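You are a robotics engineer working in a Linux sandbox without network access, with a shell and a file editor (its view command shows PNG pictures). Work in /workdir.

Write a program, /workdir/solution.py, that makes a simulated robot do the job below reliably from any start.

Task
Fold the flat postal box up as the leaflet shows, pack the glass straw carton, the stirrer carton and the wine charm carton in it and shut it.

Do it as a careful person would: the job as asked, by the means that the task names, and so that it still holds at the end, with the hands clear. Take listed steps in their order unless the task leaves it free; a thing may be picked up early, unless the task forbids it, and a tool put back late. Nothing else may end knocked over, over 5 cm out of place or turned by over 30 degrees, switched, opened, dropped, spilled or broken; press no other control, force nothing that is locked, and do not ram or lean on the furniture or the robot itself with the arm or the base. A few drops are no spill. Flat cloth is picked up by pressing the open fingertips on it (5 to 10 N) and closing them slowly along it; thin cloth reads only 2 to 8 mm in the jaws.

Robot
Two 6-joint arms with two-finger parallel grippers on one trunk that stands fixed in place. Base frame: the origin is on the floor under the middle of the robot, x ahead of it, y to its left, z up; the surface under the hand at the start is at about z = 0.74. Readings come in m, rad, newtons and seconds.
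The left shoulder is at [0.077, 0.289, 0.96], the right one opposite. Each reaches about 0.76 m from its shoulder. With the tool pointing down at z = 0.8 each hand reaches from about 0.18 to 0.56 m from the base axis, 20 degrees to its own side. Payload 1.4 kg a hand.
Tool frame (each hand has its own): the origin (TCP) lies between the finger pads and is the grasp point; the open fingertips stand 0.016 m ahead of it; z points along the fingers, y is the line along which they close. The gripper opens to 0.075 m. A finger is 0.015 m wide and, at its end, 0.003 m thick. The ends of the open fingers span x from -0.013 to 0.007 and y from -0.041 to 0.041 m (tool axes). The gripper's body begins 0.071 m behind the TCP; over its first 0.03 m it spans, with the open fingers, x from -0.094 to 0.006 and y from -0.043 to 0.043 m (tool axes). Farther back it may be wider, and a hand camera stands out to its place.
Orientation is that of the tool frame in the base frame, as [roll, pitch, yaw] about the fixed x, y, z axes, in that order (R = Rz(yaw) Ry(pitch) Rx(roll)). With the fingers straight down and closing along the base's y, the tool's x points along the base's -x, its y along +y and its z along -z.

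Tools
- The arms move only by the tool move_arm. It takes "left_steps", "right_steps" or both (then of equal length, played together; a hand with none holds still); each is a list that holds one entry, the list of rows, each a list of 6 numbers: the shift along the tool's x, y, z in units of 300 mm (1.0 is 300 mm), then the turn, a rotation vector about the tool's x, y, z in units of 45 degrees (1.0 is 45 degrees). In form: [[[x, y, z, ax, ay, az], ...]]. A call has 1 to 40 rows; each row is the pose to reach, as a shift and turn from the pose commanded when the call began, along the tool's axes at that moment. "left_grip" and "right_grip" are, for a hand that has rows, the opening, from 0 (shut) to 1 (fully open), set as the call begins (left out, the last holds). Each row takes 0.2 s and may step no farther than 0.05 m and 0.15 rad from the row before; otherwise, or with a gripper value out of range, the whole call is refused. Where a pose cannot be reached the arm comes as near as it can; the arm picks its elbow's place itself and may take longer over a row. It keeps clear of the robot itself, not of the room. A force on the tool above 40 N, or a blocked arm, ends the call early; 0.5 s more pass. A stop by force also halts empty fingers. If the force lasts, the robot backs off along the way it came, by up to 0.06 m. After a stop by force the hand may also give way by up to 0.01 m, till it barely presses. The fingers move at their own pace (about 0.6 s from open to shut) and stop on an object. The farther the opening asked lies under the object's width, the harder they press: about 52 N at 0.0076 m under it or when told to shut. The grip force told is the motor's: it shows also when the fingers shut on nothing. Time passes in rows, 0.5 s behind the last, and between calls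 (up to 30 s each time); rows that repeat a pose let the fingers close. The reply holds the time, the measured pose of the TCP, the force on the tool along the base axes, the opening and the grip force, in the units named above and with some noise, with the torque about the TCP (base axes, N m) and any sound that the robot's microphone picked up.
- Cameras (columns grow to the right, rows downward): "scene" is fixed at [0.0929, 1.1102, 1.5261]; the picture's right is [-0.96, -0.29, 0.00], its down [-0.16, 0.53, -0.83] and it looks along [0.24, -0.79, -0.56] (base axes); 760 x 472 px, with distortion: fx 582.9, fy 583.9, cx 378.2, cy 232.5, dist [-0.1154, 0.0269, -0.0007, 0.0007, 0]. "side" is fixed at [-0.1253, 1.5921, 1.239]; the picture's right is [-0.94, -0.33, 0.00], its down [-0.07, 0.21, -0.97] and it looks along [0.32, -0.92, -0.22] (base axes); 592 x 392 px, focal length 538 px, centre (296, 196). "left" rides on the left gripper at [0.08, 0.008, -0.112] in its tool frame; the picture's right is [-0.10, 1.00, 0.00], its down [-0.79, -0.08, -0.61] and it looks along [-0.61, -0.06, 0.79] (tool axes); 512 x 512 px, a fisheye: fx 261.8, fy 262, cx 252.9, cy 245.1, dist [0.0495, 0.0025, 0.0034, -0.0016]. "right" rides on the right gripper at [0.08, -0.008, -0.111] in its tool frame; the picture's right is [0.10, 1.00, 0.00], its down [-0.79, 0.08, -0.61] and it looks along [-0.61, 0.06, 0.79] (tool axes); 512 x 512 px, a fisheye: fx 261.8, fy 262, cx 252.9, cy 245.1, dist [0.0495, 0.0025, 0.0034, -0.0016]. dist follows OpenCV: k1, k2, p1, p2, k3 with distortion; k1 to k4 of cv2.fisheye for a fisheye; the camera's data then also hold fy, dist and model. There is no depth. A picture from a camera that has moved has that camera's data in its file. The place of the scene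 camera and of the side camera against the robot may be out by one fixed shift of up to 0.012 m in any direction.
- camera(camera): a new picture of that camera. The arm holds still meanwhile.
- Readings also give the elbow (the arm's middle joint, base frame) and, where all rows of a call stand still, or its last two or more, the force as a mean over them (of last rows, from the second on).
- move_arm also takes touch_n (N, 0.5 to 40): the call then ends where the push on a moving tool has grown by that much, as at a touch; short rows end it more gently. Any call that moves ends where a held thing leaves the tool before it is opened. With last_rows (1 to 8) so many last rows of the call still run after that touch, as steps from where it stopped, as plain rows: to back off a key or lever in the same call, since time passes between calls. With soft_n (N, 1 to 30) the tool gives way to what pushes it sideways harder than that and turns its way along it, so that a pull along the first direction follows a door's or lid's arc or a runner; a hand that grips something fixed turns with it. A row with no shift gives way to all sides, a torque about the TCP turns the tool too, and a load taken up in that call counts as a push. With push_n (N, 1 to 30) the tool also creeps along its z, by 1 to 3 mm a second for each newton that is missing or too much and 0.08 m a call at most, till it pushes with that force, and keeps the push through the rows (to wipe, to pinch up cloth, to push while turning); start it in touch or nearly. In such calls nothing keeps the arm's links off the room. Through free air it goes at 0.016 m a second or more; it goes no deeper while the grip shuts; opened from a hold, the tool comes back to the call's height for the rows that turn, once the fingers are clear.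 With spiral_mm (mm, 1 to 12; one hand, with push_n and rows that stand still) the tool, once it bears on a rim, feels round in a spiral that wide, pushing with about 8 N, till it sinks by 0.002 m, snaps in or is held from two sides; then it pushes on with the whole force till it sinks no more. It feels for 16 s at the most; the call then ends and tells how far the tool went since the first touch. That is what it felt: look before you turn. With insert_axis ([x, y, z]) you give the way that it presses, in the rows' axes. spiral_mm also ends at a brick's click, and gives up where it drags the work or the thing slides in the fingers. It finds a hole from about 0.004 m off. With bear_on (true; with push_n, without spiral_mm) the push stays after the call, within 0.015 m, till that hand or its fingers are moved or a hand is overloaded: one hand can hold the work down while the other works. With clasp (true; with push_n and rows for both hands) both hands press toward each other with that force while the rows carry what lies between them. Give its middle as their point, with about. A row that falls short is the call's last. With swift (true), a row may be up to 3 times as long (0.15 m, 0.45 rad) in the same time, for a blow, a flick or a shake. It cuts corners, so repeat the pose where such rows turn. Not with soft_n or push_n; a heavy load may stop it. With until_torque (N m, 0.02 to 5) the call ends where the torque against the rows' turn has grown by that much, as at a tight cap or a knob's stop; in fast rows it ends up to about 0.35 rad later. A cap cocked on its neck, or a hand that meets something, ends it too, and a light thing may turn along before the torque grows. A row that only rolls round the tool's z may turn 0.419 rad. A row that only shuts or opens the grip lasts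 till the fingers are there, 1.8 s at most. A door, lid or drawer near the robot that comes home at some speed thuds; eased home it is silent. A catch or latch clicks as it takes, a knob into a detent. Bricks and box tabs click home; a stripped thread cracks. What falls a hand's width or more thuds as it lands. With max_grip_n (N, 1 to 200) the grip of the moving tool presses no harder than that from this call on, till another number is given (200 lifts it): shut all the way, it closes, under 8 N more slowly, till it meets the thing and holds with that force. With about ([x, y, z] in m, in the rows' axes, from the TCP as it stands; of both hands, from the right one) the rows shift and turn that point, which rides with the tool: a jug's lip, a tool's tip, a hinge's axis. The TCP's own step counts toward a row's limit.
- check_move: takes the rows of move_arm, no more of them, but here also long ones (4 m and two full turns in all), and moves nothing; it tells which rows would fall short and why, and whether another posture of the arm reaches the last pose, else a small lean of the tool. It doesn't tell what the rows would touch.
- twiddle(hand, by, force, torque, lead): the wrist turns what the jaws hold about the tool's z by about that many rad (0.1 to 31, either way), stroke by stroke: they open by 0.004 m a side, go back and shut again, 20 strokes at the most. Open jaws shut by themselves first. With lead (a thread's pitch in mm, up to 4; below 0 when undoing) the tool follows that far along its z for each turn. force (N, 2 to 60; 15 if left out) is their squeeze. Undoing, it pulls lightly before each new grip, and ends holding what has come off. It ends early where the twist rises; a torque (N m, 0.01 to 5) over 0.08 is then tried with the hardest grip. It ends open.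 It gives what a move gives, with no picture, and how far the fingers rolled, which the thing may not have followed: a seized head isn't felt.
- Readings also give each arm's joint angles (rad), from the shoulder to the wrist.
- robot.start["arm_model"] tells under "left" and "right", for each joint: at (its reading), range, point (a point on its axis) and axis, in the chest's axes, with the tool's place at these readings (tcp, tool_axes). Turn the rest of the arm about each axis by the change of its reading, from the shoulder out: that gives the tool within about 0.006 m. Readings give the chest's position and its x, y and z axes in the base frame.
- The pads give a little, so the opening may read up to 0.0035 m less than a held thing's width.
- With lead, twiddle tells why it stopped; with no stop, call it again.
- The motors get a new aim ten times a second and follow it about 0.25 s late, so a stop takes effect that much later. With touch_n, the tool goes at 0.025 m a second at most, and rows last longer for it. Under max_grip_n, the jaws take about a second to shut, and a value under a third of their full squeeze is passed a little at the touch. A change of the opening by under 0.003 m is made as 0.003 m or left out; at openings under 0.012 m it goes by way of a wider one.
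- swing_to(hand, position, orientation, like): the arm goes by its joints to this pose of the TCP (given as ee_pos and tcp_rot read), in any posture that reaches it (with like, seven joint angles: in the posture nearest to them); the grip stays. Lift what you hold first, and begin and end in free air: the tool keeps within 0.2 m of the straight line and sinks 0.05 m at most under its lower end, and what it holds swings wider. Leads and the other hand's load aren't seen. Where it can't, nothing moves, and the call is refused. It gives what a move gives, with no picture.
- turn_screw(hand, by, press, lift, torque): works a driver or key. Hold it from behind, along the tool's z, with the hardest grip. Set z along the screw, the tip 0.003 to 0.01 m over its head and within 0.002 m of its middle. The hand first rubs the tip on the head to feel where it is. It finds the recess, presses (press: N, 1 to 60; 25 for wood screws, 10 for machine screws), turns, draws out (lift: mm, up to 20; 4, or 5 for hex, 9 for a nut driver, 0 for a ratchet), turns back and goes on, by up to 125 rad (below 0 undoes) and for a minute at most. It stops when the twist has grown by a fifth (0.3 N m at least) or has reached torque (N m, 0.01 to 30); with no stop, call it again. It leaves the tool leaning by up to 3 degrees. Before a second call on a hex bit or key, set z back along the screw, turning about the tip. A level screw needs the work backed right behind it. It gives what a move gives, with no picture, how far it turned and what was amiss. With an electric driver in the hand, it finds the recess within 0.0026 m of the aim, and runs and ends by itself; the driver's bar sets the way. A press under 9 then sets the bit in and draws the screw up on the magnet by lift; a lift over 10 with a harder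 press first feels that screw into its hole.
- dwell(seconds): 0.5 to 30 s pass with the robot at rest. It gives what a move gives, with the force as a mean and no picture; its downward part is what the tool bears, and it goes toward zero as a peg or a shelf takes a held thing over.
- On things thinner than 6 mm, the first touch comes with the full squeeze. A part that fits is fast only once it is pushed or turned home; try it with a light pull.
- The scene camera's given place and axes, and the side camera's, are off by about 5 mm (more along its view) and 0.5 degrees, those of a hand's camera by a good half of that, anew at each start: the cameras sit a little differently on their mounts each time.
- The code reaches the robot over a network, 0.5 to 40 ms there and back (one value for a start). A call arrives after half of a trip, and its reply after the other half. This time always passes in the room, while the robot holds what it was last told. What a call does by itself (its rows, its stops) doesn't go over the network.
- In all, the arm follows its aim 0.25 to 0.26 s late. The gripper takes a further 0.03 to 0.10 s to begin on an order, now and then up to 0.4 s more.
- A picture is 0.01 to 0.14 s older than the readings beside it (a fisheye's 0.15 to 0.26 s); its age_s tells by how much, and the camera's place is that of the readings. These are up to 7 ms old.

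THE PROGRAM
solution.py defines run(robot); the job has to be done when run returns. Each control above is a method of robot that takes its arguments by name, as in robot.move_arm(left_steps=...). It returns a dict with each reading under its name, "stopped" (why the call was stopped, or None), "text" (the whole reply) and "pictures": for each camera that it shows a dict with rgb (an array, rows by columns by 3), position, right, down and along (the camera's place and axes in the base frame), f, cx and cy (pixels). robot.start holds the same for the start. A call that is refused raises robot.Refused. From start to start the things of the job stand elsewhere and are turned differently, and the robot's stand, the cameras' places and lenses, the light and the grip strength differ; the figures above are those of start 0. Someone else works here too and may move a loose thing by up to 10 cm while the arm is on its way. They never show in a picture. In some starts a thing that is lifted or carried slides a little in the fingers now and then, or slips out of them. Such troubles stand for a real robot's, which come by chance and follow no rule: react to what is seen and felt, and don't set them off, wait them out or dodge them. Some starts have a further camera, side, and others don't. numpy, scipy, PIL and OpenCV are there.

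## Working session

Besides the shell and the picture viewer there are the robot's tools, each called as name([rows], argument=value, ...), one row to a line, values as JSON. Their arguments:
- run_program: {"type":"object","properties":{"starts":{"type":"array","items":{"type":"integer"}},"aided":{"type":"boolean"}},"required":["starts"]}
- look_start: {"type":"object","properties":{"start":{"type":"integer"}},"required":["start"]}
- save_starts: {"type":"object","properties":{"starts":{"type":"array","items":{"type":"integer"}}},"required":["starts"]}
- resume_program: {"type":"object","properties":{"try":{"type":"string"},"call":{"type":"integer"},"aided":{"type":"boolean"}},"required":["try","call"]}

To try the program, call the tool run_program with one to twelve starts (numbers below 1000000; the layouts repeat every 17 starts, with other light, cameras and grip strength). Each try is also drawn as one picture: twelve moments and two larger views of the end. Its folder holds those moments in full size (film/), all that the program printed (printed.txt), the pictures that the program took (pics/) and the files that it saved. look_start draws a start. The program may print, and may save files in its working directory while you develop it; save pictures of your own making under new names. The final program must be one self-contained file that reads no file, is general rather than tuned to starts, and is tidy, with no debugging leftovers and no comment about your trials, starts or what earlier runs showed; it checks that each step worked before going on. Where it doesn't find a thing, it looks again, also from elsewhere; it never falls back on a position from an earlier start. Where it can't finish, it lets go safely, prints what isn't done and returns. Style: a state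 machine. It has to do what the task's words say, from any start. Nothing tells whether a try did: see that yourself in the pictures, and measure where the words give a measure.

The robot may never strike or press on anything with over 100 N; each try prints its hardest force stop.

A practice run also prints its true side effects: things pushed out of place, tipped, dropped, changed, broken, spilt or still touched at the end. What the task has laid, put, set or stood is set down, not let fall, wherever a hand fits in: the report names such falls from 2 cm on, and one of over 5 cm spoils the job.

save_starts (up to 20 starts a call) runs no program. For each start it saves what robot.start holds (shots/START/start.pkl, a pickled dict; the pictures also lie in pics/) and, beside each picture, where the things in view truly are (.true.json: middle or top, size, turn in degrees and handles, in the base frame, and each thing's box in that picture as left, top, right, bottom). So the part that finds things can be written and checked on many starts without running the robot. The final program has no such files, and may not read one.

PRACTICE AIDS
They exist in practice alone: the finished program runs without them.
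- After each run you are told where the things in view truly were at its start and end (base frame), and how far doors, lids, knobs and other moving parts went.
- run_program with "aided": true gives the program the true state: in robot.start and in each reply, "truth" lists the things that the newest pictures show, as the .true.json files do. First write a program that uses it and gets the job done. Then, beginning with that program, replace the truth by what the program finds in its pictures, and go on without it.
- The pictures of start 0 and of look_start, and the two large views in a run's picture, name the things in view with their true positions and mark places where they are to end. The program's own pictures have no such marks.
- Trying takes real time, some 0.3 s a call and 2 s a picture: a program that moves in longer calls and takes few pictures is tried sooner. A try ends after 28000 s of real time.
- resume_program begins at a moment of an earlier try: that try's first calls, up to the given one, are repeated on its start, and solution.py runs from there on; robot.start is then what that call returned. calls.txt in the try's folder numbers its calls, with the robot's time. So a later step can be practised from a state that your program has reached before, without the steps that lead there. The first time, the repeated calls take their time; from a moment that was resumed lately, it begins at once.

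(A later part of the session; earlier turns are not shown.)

```bash
cd /workdir/dev; wc -l *.py; cat mk.sh lg.sh; cat kin.py arm.py
```

```text
   24 arm.py
   21 cal1.py
   17 cal2.py
   42 cal3.py
   47 cal4.py
   15 cal5.py
   39 cal6.py
    1 calfix.py
   34 cam.py
    6 e1.py
   81 fit.py
   74 hw.py
  121 hw2.py
   67 kin.py
   33 model.py
   36 off.py
  211 ops.py
   16 ortho.py
  339 plan.py
   10 plot.py
   14 show.py
   32 space.py
   12 t1.py
   11 t10.py
   12 t11.py
    6 t12.py
    3 t2.py
    7 t3.py
    8 t4.py
   19 t5.py
   10 t6.py
   12 t7.py
    4 t8.py
   21 t9.py
   29 util.py
   19 view.py
 1453 total
#!/bin/sh
cd /workdir/dev; cat kin.py arm.py calfix.py model.py space.py hw2.py plan.py ops.py "$@" > ../solution.py
#!/bin/sh
cat $(ls -d /workdir/runs/* | sort | tail -1)/log.txt
import numpy as np
import cv2
from itertools import product
from functools import partial, lru_cache
from scipy.spatial.transform import Rotation as Rot

def rotvec(v):
    v = np.asarray(v, float); a = np.linalg.norm(v)
    if a < 1e-12: return np.eye(3)
    k = v / a; K = np.array([[0,-k[2],k[1]],[k[2],0,-k[0]],[-k[1],k[0],0]])
    return np.eye(3) + np.sin(a)*K + (1-np.cos(a))*K@K
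def logrot(R): return Rot.from_matrix(R).as_rotvec()
def rx(d): return rotvec([np.radians(d),0,0])
def ry(d): return rotvec([0,np.radians(d),0])
def rz(d): return rotvec([0,0,np.radians(d)])
def pose(p, R=None):
    T = np.eye(4); T[:3,3] = p
    if R is not None: T[:3,:3] = R
    return T
def inv(T):
    return pose(-T[:3,:3].T@T[:3,3], T[:3,:3].T)
def app(T,P): return np.asarray(P,float)@T[:3,:3].T+T[:3,3]
def unit(v):
    v = np.asarray(v, float); return v/np.linalg.norm(v)
def frame(z, x):
    z = unit(z); x = np.asarray(x,float); x = unit(x - z*(x@z))
    return np.column_stack([x, np.cross(z,x), z])
def rpy(R): return Rot.from_matrix(R).as_euler('xyz')
def from_rpy(a): return Rot.from_euler('xyz', a).as_matrix()
DOWN=frame([0,0,-1],[-1,0,0])
SIDE={'left':1,'right':-1}
LIM=np.array([[-2.58,3.01],[-1.535,2.059],[0.035,3.054],[-1.535,1.535],[0.035,3.106],[-2.059,2.059]])
R0=np.array([[0,0,1.],[0,1,0],[-1,0,0]])
def ik(hand,T):
    """joint angles (6) as read, and margin to limits (rad); margin<0: unreachable"""
    s=SIDE[hand]; R=T[:3,:3]
    W=T[:3,3]-R@np.array([0.044,0,0.1663])-np.array([0.06,0.3*s,0.96])
    a1=np.arctan2(W[1],W[0]); c,n=np.cos(a1),np.sin(a1)
    M=np.array([[c,n,0],[-n,c,0],[0,0,1]])@R@R0.T
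    phi=np.arctan2(-M[2,0],M[0,0]); a5=np.arcsin(np.clip(M[1,0],-1,1)); a6=np.arctan2(-M[1,2],M[1,1])
    if phi<-np.pi/2: phi+=2*np.pi
    r=np.hypot(W[0],W[1])-0.02-0.074*np.cos(phi); z=W[2]+0.074*np.sin(phi)
    L1,L2,g=0.264,np.hypot(0.245,0.06),np.arctan2(0.06,0.245)
    d=np.hypot(r,z); ce=(d*d-L1*L1-L2*L2)/(2*L1*L2)
    e=np.arccos(np.clip(ce,-1,1))
    q2=np.arctan2(r,z)-np.arctan2(L2*np.sin(e),L1+L2*np.cos(e)); q3=e+g
    q4=phi-q2-q3+np.pi/2
    q=np.array([-s*a1,q2,q3,q4,np.pi/2+s*a5,-s*a6])
    m=min((q-LIM[:,0]).min(),(LIM[:,1]-q).min(),(L1+L2-0.009-d)*10)
    return q,m
def links(hand,q):
    """shoulder, elbow, wrist pitch, wrist centre, tool pose"""
    s=SIDE[hand]; A=rotvec([0,0,-s*q[0]]); p0=np.array([0.06,0.3*s,0.96])+A@[0.02,0,0]
    p1=p0+A@rotvec([0,q[1],0])@[0,0,0.264]
    B=A@rotvec([0,q[1]+q[2]-np.pi/2,0]); p2=p1+B@[0.245,0,0.06]
    C=B@rotvec([0,q[3],0]); p3=p2+C@[0.074,0,0]
    R=C@rotvec([0,0,s*(q[4]-np.pi/2)])@rotvec([-s*q[5],0,0])@R0
    return p0,p1,p2,p3,pose(p3+R@[0.044,0,0.1663],R),C
CAM_R=np.array([[0,1,0],[-0.7915,0,-0.6112],[-0.6112,0,0.7915]])
def look_pose(cam_pos, target, down):
    al=unit(np.array(target,float)-cam_pos); rt=unit(np.cross(down,al)); dn=np.cross(al,rt)
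    R=np.column_stack([rt,dn,al])@CAM_R; u,_,vt=np.linalg.svd(R); R=u@vt
    return pose(np.array(cam_pos)-R@np.array([0.08,0,-0.112]),R)
def jac(hand,q):
    s=SIDE[hand]; p0,p1,p2,p3,T,C=links(hand,q); y=C[:,1]
    ax=np.array([[0,0,-s],y,y,y,s*C[:,2],-s*T[:3,2]]); pt=np.array([[0.06,0.3*s,0.96],p0,p1,p2,p3,p3])
    return np.vstack([np.cross(ax,T[:3,3]-pt).T,ax.T])
# ---- how the real arm differs from its readings
STIFF=np.array([80,80,80,11,10.5,10.])                 # N m per rad of command ahead of the joint
DRAG=np.array([4.5,12.5,9.,8.,8.5,6.])*1e-3          # rad by which a joint trails its command
FLEX=np.array([1.5,0.7,0.7,4.3,2.8,3.])*1e-3         # rad per N m that the readings do not show
PLAY=np.array([3.3,0.6,0.,0.2,1.1,0.4])*1e-3         # rad of backlash
ARM_MEAN=np.r_[np.zeros(6),0,0,-0.002,-0.002,-0.015,0,np.zeros(6)]
ARM_SIGMA=np.r_[0.008,0.014,0.01,0.033,0.026,0.03,0.009,0.003,0.003,0.004,0.005,0.002,0.003,0.002,0.003,[0.005]*3]
def small(d): return pose(d[:3],rotvec(d[3:]))
def weight_torque(h,q):
    p0,p1,p2,p3,T,C=links(h,q); y=C[:,1]; s=SIDE[h]
    m=np.array([1.3,0.9,0.45,0.35,0.65]); c=np.array([(p0+p1)/2,(p1+p2)/2,(p2+p3)/2,p3+T[:3,2]*0.02,app(T,[-0.038,0,-0.09])])
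    out=[0.]
    for j,(a,p) in enumerate(zip((y,y,y,s*C[:,2],-s*T[:3,2]),(p0,p1,p2,p3,p3))):
        d=m[j:]@(c[j:]-p)*9.81; out.append(a[1]*d[0]-a[0]*d[1])
    return np.array(out)
def bent(h,q,sense,tau=0.):
    return q+FLEX*(weight_torque(h,q)-tau)-PLAY*sense
def real_pose(h,x,q):
    o=np.array([0.06,0.3*SIDE[h],0.96]); R=rotvec(x[9:12])
    return pose(o+x[6:9]-R@o,R)@links(h,q+x[:6])[4]
def joints_for(h,x,T):
    o=np.array([0.06,0.3*SIDE[h],0.96]); R=rotvec(x[9:12])
    q,_=ik(h,inv(pose(o+x[6:9]-R@o,R))@T)
    return q-x[:6]
```

```bash
cd /workdir/dev; cat calfix.py model.py space.py hw2.py
```

```text
CAL={('0', 'left'): [0.01101, -0.00343, 0.01005, 0.03533, 0.03961, 0.00054, 0.01082, -0.00193, -0.00337, -0.00438, -0.01065, -0.00069, -0.00168, 0.00058, -0.00105, -0.00304, -0.00136, -0.00017], ('0', 'right'): [-0.01057, 0.00881, -0.00483, -0.03237, -0.04239, -0.02994, -0.00915, -0.00345, -0.00152, -0.00521, -0.01918, -0.00067, 0.0006, 0.00081, 0.00101, 0.00097, -0.00608, -0.00105], ('13', 'left'): [-0.00083, 0.01163, -0.00915, -0.03639, -0.01154, -0.01669, -0.01085, 0.00104, -0.00274, 0.00035, -0.01877, 6e-05, 0.00027, 0.00229, -0.00286, -0.00668, -0.00269, -0.00017], ('13', 'right'): [0.00148, -0.00182, 0.00357, 0.01122, 0.00917, -0.05987, 0.00481, 0.00264, -0.00265, -0.00227, -0.01144, 9e-05, -0.00072, -0.00011, -0.00517, 0.00119, -0.00553, -0.00163], ('9', 'left'): [0.00036, -0.0042, 0.00294, -0.03911, -0.00358, -0.00966, -0.01005, 0.00021, -0.00385, 0.00169, -0.01565, -2e-05, -0.00674, 0.002, 0.00673, -0.00419, -0.00239, -0.00024], ('9', 'right'): [-0.00391, 0.00404, 0.00225, 0.02803, -0.00527, -0.02077, 0.00705, 0.00045, -0.00145, -0.00579, -0.01621, -0.00025, 0.00188, 0.0001, 0.00088, -0.00854, -0.00192, -0.0006]}
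# ---- the blank: u toward the lid, v to the left, w up; hinge lines at mid thickness
CARD=0.003
def _mirror(pts): return [(u,-v) for u,v in pts][::-1]
def _sym(half): return half+_mirror(half)
_ear=[(0.0732,0.1035),(0.132,0.1035),(0.132,0.1425),(0.112,0.1535),(0.0732,0.1535)]
_fear=[(-u,v) for u,v in _ear][::-1]
_side=[(-0.0732,0.1015),(0.0732,0.1015),(0.0732,0.1548),(-0.0732,0.1548)]
_wing=[(0.134,0.097),(0.266,0.097),(0.249,0.142),(0.187,0.142),(0.171,0.135),(0.156,0.125),(0.143,0.112)]
# name: parent, hinge point, hinge axis, outline
PANELS={
 'floor':(None,None,None,_sym([(0.0766,0.1015),(-0.0766,0.1015)])),
 'L':('floor',(0,0.1015),(1,0),_side),'R':('floor',(0,-0.1015),(-1,0),_mirror(_side)),
 'lf':('L',(-0.0732,0),(0,1),_fear),'rf':('R',(-0.0732,0),(0,1),_mirror(_fear)),
 'lb':('L',(0.0732,0),(0,-1),_ear),'rb':('R',(0.0732,0),(0,-1),_mirror(_ear)),
 'F':('floor',(-0.0766,0),(0,1),_sym([(-0.0766,0.1025),(-0.1296,0.1025)])),
 'T':('F',(-0.1296,0),(0,1),_sym([(-0.1296,0.0985),(-0.1363,0.0985)])),
 'I':('T',(-0.1363,0),(0,1),_sym([(-0.1363,0.0985),(-0.188,0.0975),(-0.188,0.074),(-0.191,0.072),(-0.191,0.042),(-0.188,0.040)])),
 'B':('floor',(0.0766,0),(0,-1),_sym([(0.1297,0.1015),(0.0766,0.1015)])),
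 'D':('B',(0.1297,0),(0,-1),_sym([(0.273,0.097),(0.1297,0.097)])),
 'lw':('D',(0,0.097),(1,0),_wing),'rw':('D',(0,-0.097),(-1,0),_mirror(_wing)),
 'P':('D',(0.273,0),(0,-1),_sym([(0.318,0.078),(0.273,0.090)])),
}
def panel_poses(ang):
    """box-frame pose of each panel's flat coordinates for hinge angles in degrees"""
    return _poses(tuple(ang.get(n,0.) for n in PANELS))
@lru_cache(2000)
def _poses(values):
    out={}; ang=dict(zip(PANELS,values))
    for n,(parent,pt,ax,_) in PANELS.items():
        if parent is None: out[n]=np.eye(4); continue
        R=rotvec(np.array([*ax,0.])*np.radians(ang.get(n,0.))); p=np.array([*pt,CARD/2])
        out[n]=out[parent]@pose(p-R@p,R)
    return out
# ---- room for the arms: each arm is a set of balls, everything else a set of blocks
def _hand_balls():
    out=[]
    for z,t,x0,n in ((0.013,0.003,-0.005,2),(0.0,0.005,-0.016,2),(-0.018,0.009,-0.031,3),(-0.038,0.016,-0.048,4),(-0.056,0.024,-0.05,3)):
        out+=[(x,s*t/2,z,t/2,s) for x in np.linspace(x0+t/2,0.007-t/2,n) for s in (1,-1)]
    out+=[(x,y,-0.085,0.019,0) for x in (-0.078,-0.044,-0.01) for y in (-0.028,0,0.028)]
    out+=[(-0.044,0,-0.12,0.033,0),(-0.044,0,-0.16,0.036,0),(0.01,0,-0.122,0.012,0),(0.04,0,-0.122,0.012,0),(0.085,0,-0.118,0.024,0)]
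    return np.array(out)
HAND=_hand_balls()
FINGERS=int((HAND[:,4]!=0).sum())
RADII=np.r_[HAND[:,3],0.035,0.036,0.04,[0.036]*5,[0.045]*4]
def balls(h,q,opening):
    p0,p1,p2,p3,T,C=links(h,q); P=HAND[:,:3].copy(); P[:,1]+=HAND[:,4]*opening/2
    k=np.linspace(0.15,0.95,5)[:,None]; up=p1+0.03*unit(p1-(p0+p2)/2)
    return np.vstack([app(T,P),p3+C[:,2]*0.05,(p2+p3)/2+C[:,2]*0.03,p2,p2+(up-p2)*k,p1+(p0-p1)*np.linspace(0,0.6,4)[:,None]])
def block(T,lo,hi):
    lo,hi=np.array(lo,float),np.array(hi,float)
    return inv(T@pose((lo+hi)/2)),(hi-lo)/2
def panel_blocks(B,ang,skip=()):
    return [block(B@T,[*np.min(PANELS[n][3],0),0],[*np.max(PANELS[n][3],0),CARD]) for n,T in panel_poses(ang).items() if n not in skip]
def gaps(P,blocks):
    """how far each ball is from the nearest block"""
    if not blocks: return np.ones(len(P))
    I=np.array([b[0] for b in blocks]); half=np.array([b[1] for b in blocks])
    d=np.abs(P@I[:,:3,:3].transpose(0,2,1)+I[:,None,:3,3])-half[:,None]
    return (np.linalg.norm(np.maximum(d,0),axis=2)+np.minimum(d.max(2),0)).min(0)-RADII[:len(P)]
def apart(P,Q):
    return (np.linalg.norm(P[:,None]-Q,axis=2)-RADII[:,None]-RADII).min()
SLAB=[block(np.eye(4),[-0.2,-0.5,0.83],[0.15,0.5,0.895])]
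def lean(azimuth,tilt,roll=0):
    """fingers down, then pointing by `tilt` toward `azimuth`; `roll` turns the jaws"""
    return rz(azimuth)@ry(-tilt)@rz(roll)@DOWN
import pickle,re
LOG=open('log.txt','w') if 'NOLOG' not in globals() else None
def log(*a): print(*a,file=LOG,flush=True)
np.set_printoptions(precision=4,suppress=True,linewidth=200)
TIP=np.array([0,0,0.015]); TABLE=0.74; UP=np.array([0,0,1.])
def meas(r,h): return pose(r[h+'_ee_pos'],from_rpy(r[h+'_tcp_rot']))
class Way:
    """the tool's point `at` stands at p with the axes R and pushes with F"""
    def __init__(s,p,R,F=(0,0,0),at=TIP,M=(0,0,0)):
        s.p,s.R,s.F,s.at,s.M=np.array(p,float),R,np.array(F,float),np.array(at,float),np.array(M,float)
    @property
    def T(s): return pose(s.p-s.R@s.at,s.R)
    def within(s,B): return Way(app(B,s.p),B[:3,:3]@s.R,B[:3,:3]@s.F,s.at,B[:3,:3]@s.M)
    def shifted(s,d,F=(0,0,0)): return Way(s.p+d,s.R,F,s.at)
def mix(a,b,t):
    pa=app(a.T,b.at); Ma=a.M+np.cross(a.p-pa,a.F)
    return Way(pa+(b.p-pa)*t,rotvec(logrot(b.R@a.R.T)*t)@a.R,a.F+(b.F-a.F)*t,b.at,Ma+(b.M-Ma)*t)
def between(a,b,step,ang):
    pa=app(a.T,b.at); w=logrot(b.R@a.R.T)
    ramp=1. if np.linalg.norm(a.F)<1.5 and np.linalg.norm(b.F)<4.5 else 2.5
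    n=int(np.ceil(max(1,np.linalg.norm(b.p-pa)/step,np.linalg.norm(b.T[:3,3]-a.T[:3,3])/0.03,np.linalg.norm(w)/ang,np.linalg.norm(b.F-a.F)/ramp)-1e-6))
    return [mix(a,b,t) for t in np.arange(1,n+1)/n]
class Halt(Exception): pass
class Bot:
    def __init__(s,robot,cal):
        s.angles=true_angles(robot.start.get('truth')); s.calls=0; s.adrift=set(SIDE); s.ang={}; s.robot=robot; s.r=robot.start; s.rec=[]; s.x={h:np.array(cal[h]) for h in SIDE}; s.truth=s.r.get('truth')
        s.cmd={h:meas(s.r,h) for h in SIDE}; s.sense={h:np.zeros(6) for h in SIDE}; s.tau={h:np.zeros(6) for h in SIDE}
        s.q={h:s.read(h) for h in SIDE}; s.way={h:Way(app(s.T(h),TIP),s.T(h)[:3,:3]) for h in SIDE}; s.grip={h:1. for h in SIDE}
    def read(s,h): return ik(h,meas(s.r,h))[0]
    def T(s,h): return real_pose(h,s.x[h],bent(h,s.read(h),s.sense[h],s.tau[h]))
    def at(s,h): return app(s.T(h),s.way[h].at)
    def push(s,h):
        q=s.read(h); tau=STIFF*(ik(h,s.cmd[h])[0]-q-DRAG*s.sense[h]); J=jac(h,q); T=meas(s.r,h)
        Jp=J[:3]+np.cross(J[3:].T,T[:3,:3]@s.way[h].at).T; w=1/(STIFF*DRAG)
        return np.linalg.lstsq(Jp.T*w[:,None],tau*w,rcond=None)[0]
    def note(s,r,tag=''):
        s.r=r; s.truth=r.get('truth') or s.truth; s.angles.update(true_angles(s.truth))
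        s.calls+=1; s.rec.append(dict(tag=tag,call=s.calls,tau=dict(s.tau),way={h:vars(w) for h,w in s.way.items()},grip=dict(s.grip),ang=dict(s.ang),cmd=dict(s.cmd),q=dict(s.q),sense=dict(s.sense),r={k:v for k,v in r.items() if k!='pictures'}))
    def save(s): pickle.dump(s.rec,open('rec.pkl','wb'))
    def command(s,h,w,sense=None):
        q=joints_for(h,s.x[h],w.T); tau=jac(h,q).T@np.r_[w.F,np.cross(w.R@w.at,w.F)+w.M]
        q=q-FLEX*(weight_torque(h,q)-tau)
        s.sense[h]=np.clip(s.sense[h]+((q-s.q[h])/0.002 if sense is None else sense),-1,1); s.q[h]=q; s.tau[h]=tau; s.way[h]=w
        return links(h,q+(DRAG+PLAY)*s.sense[h]+tau/STIFF)[4]
    def swing(s,h,w):
        T=s.command(h,w); s.cmd[h]=T
        s.note(s.robot.swing_to(hand=h,position=list(T[:3,3]),orientation=list(rpy(T[:3,:3])),like=s.r[h+'_joint angles']),'swing'); s.adrift.discard(h)
    def move(s,paths,grips={},step=0.025,ang=0.1,tag='',carry=False,sense=None,**kw):
        cmds={}
        for h,ws in paths.items():
            ws=[s.way[h]]+(ws if isinstance(ws,list) else [ws]); cmds[h]=[]; last=s.cmd[h]
            for w in [w for a,b in zip(ws,ws[1:]) for w in between(a,b,step,ang)]:
                T=s.command(h,w,sense); D=inv(last)@T; v=logrot(D[:3,:3]); n=int(max(np.linalg.norm(D[:3,3])/0.048,np.linalg.norm(v)/0.145))+1
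                cmds[h]+=[last@pose(D[:3,3]*t,rotvec(v*t)) for t in np.arange(1,n+1)/n]; last=T
        n=max(map(len,cmds.values())); cmds={h:c+[c[-1]]*(n-len(c)) for h,c in cmds.items()}; grips=dict(grips)
        while n:
            a={}; held=dict(s.cmd)
            for h,c in cmds.items():
                I=inv(s.cmd[h]); s.cmd[h]=c[:40][-1]
                a[h+'_steps']=[[np.r_[D[:3,3]/0.3,logrot(D[:3,:3])/(np.pi/4)].tolist() for D in (I@T for T in c[:40])]]
                if h in grips: a[h+'_grip']=s.grip[h]=grips.pop(h)
            r=s.robot.move_arm(**a,**kw); s.note(r,tag); done=40
            why=r['stopped'] or [f'{k}: {r[k]}' for k in r if 'reach' in k]
            if why: s.adrift=set(SIDE)
            if why and not r['stopped']:
                log('(',str(why)[-110:],')')
                if all(float(d)<0.02 and float(t)<0.12 for d,t in re.findall(r'short by ([\d.]+) m and ([\d.]+) rad',str(why))): why=None
            if 'left the tool' in str(why) and not carry:
                done=min(int(re.search(r'row (\d+)',why)[1]),n)-1; log('(slip stop)'); rest={}
                for h in SIDE:
                    c=cmds[h][done:] if h in cmds else [held[h]]*(n-done); s.cmd[h]=meas(r,h); D=inv(s.cmd[h])@c[0]
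                    rest[h]=[s.cmd[h]@pose(D[:3,3]*t,rotvec(logrot(D[:3,:3])*t)) for t in (0.25,0.5,0.75)]+c
                cmds=rest; n+=3-done; continue
            if why:
                for h in SIDE:
                    if 'now the measured' in str(why): s.resync(h)
                raise Halt(f'{tag} {why}')
            cmds={h:c[40:] for h,c in cmds.items()}; n=max(n-40,0)
    def resync(s,h):
        s.cmd[h]=meas(s.r,h); s.tau[h]=np.zeros(6); T=s.T(h); s.way[h]=Way(app(T,TIP),T[:3,:3]); s.q[h]=s.read(h)
    def let_go(s,h,opening=1.,**kw):
        r=s.robot.move_arm(**{h+'_steps':[[[0.]*6]*3],h+'_grip':opening},**kw); s.note(r,'open'); s.grip[h]=opening
    def wait(s,t): s.note(s.robot.dwell(seconds=t),'dwell')
    def pic(s,c,name=None):
        r=s.robot.camera(camera=c); s.calls+=1; p=r['pictures'][c]; s.truth=r.get('truth')
        if name: pickle.dump(dict(p=p,truth=s.truth,r={k:v for k,v in s.r.items() if k!='pictures'},cmd=s.cmd,sense=s.sense,tau=s.tau,x=s.x),open(name+'.pkl','wb'))
        return p
SHORT={'front wall':'F','wall top':'T','inner wall':'I','left side':'L','right side':'R','left front ear':'lf','right front ear':'rf','left back ear':'lb','right back ear':'rb','back wall':'B','lid':'D','left lid wing':'lw','right lid wing':'rw','lid flap':'P'}
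def true_angles(truth): return {SHORT[t['name'][16:]]:t['now'] for t in truth or [] if 'now' in t and t['name'][16:] in SHORT}
def angles(truth):
    d=true_angles(truth); return ' '.join(f'{k}={d[k]:.0f}' for k in globals().get('SHOW',SHORT.values()) if k in d and abs(d[k])>0.6)
def true_box(truth):
    T={t['name']:t for t in truth}; b=T['flat postal box']; P=[(0,0)];Q=[b['centre'][:2]]
    for n,p in {'left side':(0,0.1015),'right side':(0,-0.1015),'front wall':(-0.0766,0),'back wall':(0.0766,0)}.items():
        if 'flat postal box '+n in T: P.append(p);Q.append(T['flat postal box '+n]['pivot'][:2])
    P=np.array(P)@[1,1j];Q=np.array(Q)@[1,1j]; a=np.radians(b['yaw']+90)
    if len(P)>3: a=np.angle(((Q-Q.mean())*np.conj(P-P.mean())).sum())
    c=Q.mean()-np.exp(1j*a)*P.mean()
    return pose([c.real,c.imag,TABLE],rz(np.degrees(a)))
def report(b,B,tag,hs=('left',)):
    r=b.r; o=f'{tag} t={r["time"]:.0f}'; ii=lambda v:' '.join(f'{x:.0f}' for x in v)
    for h in hs:
        o+=f' | {h[0]} ({ii(app(inv(B),b.at(h))*1e3)}) e({ii((b.at(h)-b.way[h].p)@B[:3,:3]*1e3)}) F({ii(b.push(h)@B[:3,:3])}) g{r[h+"_opening"]*1e3:.0f}'
    bx=[t for t in b.truth or [] if t['name']=='flat postal box']
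    if bx: o+=f' | box {ii(app(inv(B),bx[0]["centre"])*1e3)} {(bx[0]["yaw"]+90-np.degrees(np.arctan2(B[1,0],B[0,0]))+180)%360-180:.0f} {bx[0].get("tilt")}'
    o+=' '+angles(b.truth)
    for k in r:
        if 'sound' in k or 'hear' in k: o+=f' {k}:{r[k]}'
    log(o)
def run(robot):
    p=np.array(robot.start['left_ee_pos']); st=globals().get('START') or min({'0':0.3169,'13':0.2718,'9':0.2532}.items(),key=lambda kv:abs(kv[1]-p[0]))[0]
    b=Bot(robot,{h:CAL[st,h] for h in SIDE})
    if 'RESUME' in globals():
        import glob
        R=pickle.load(open(glob.glob(f'/workdir/runs/{RESUME[0]:03d}_*/rec.pkl')[0],'rb')); k=[k for k in R if k['call']<=RESUME[1]][-1]; b.calls=RESUME[1]
        b.cmd,b.q,b.sense,b.tau,b.grip,b.ang=(k[n] for n in ('cmd','q','sense','tau','grip','ang')); b.way={h:Way(**w) for h,w in k['way'].items()}; b.truth=b.truth or k['r']['truth']
    try: experiment(b)
    except Halt as e: log("HALT",e)
    except Exception:
        import traceback; log(traceback.format_exc()[-700:])
    finally: b.save(); log('calls',b.calls)
```

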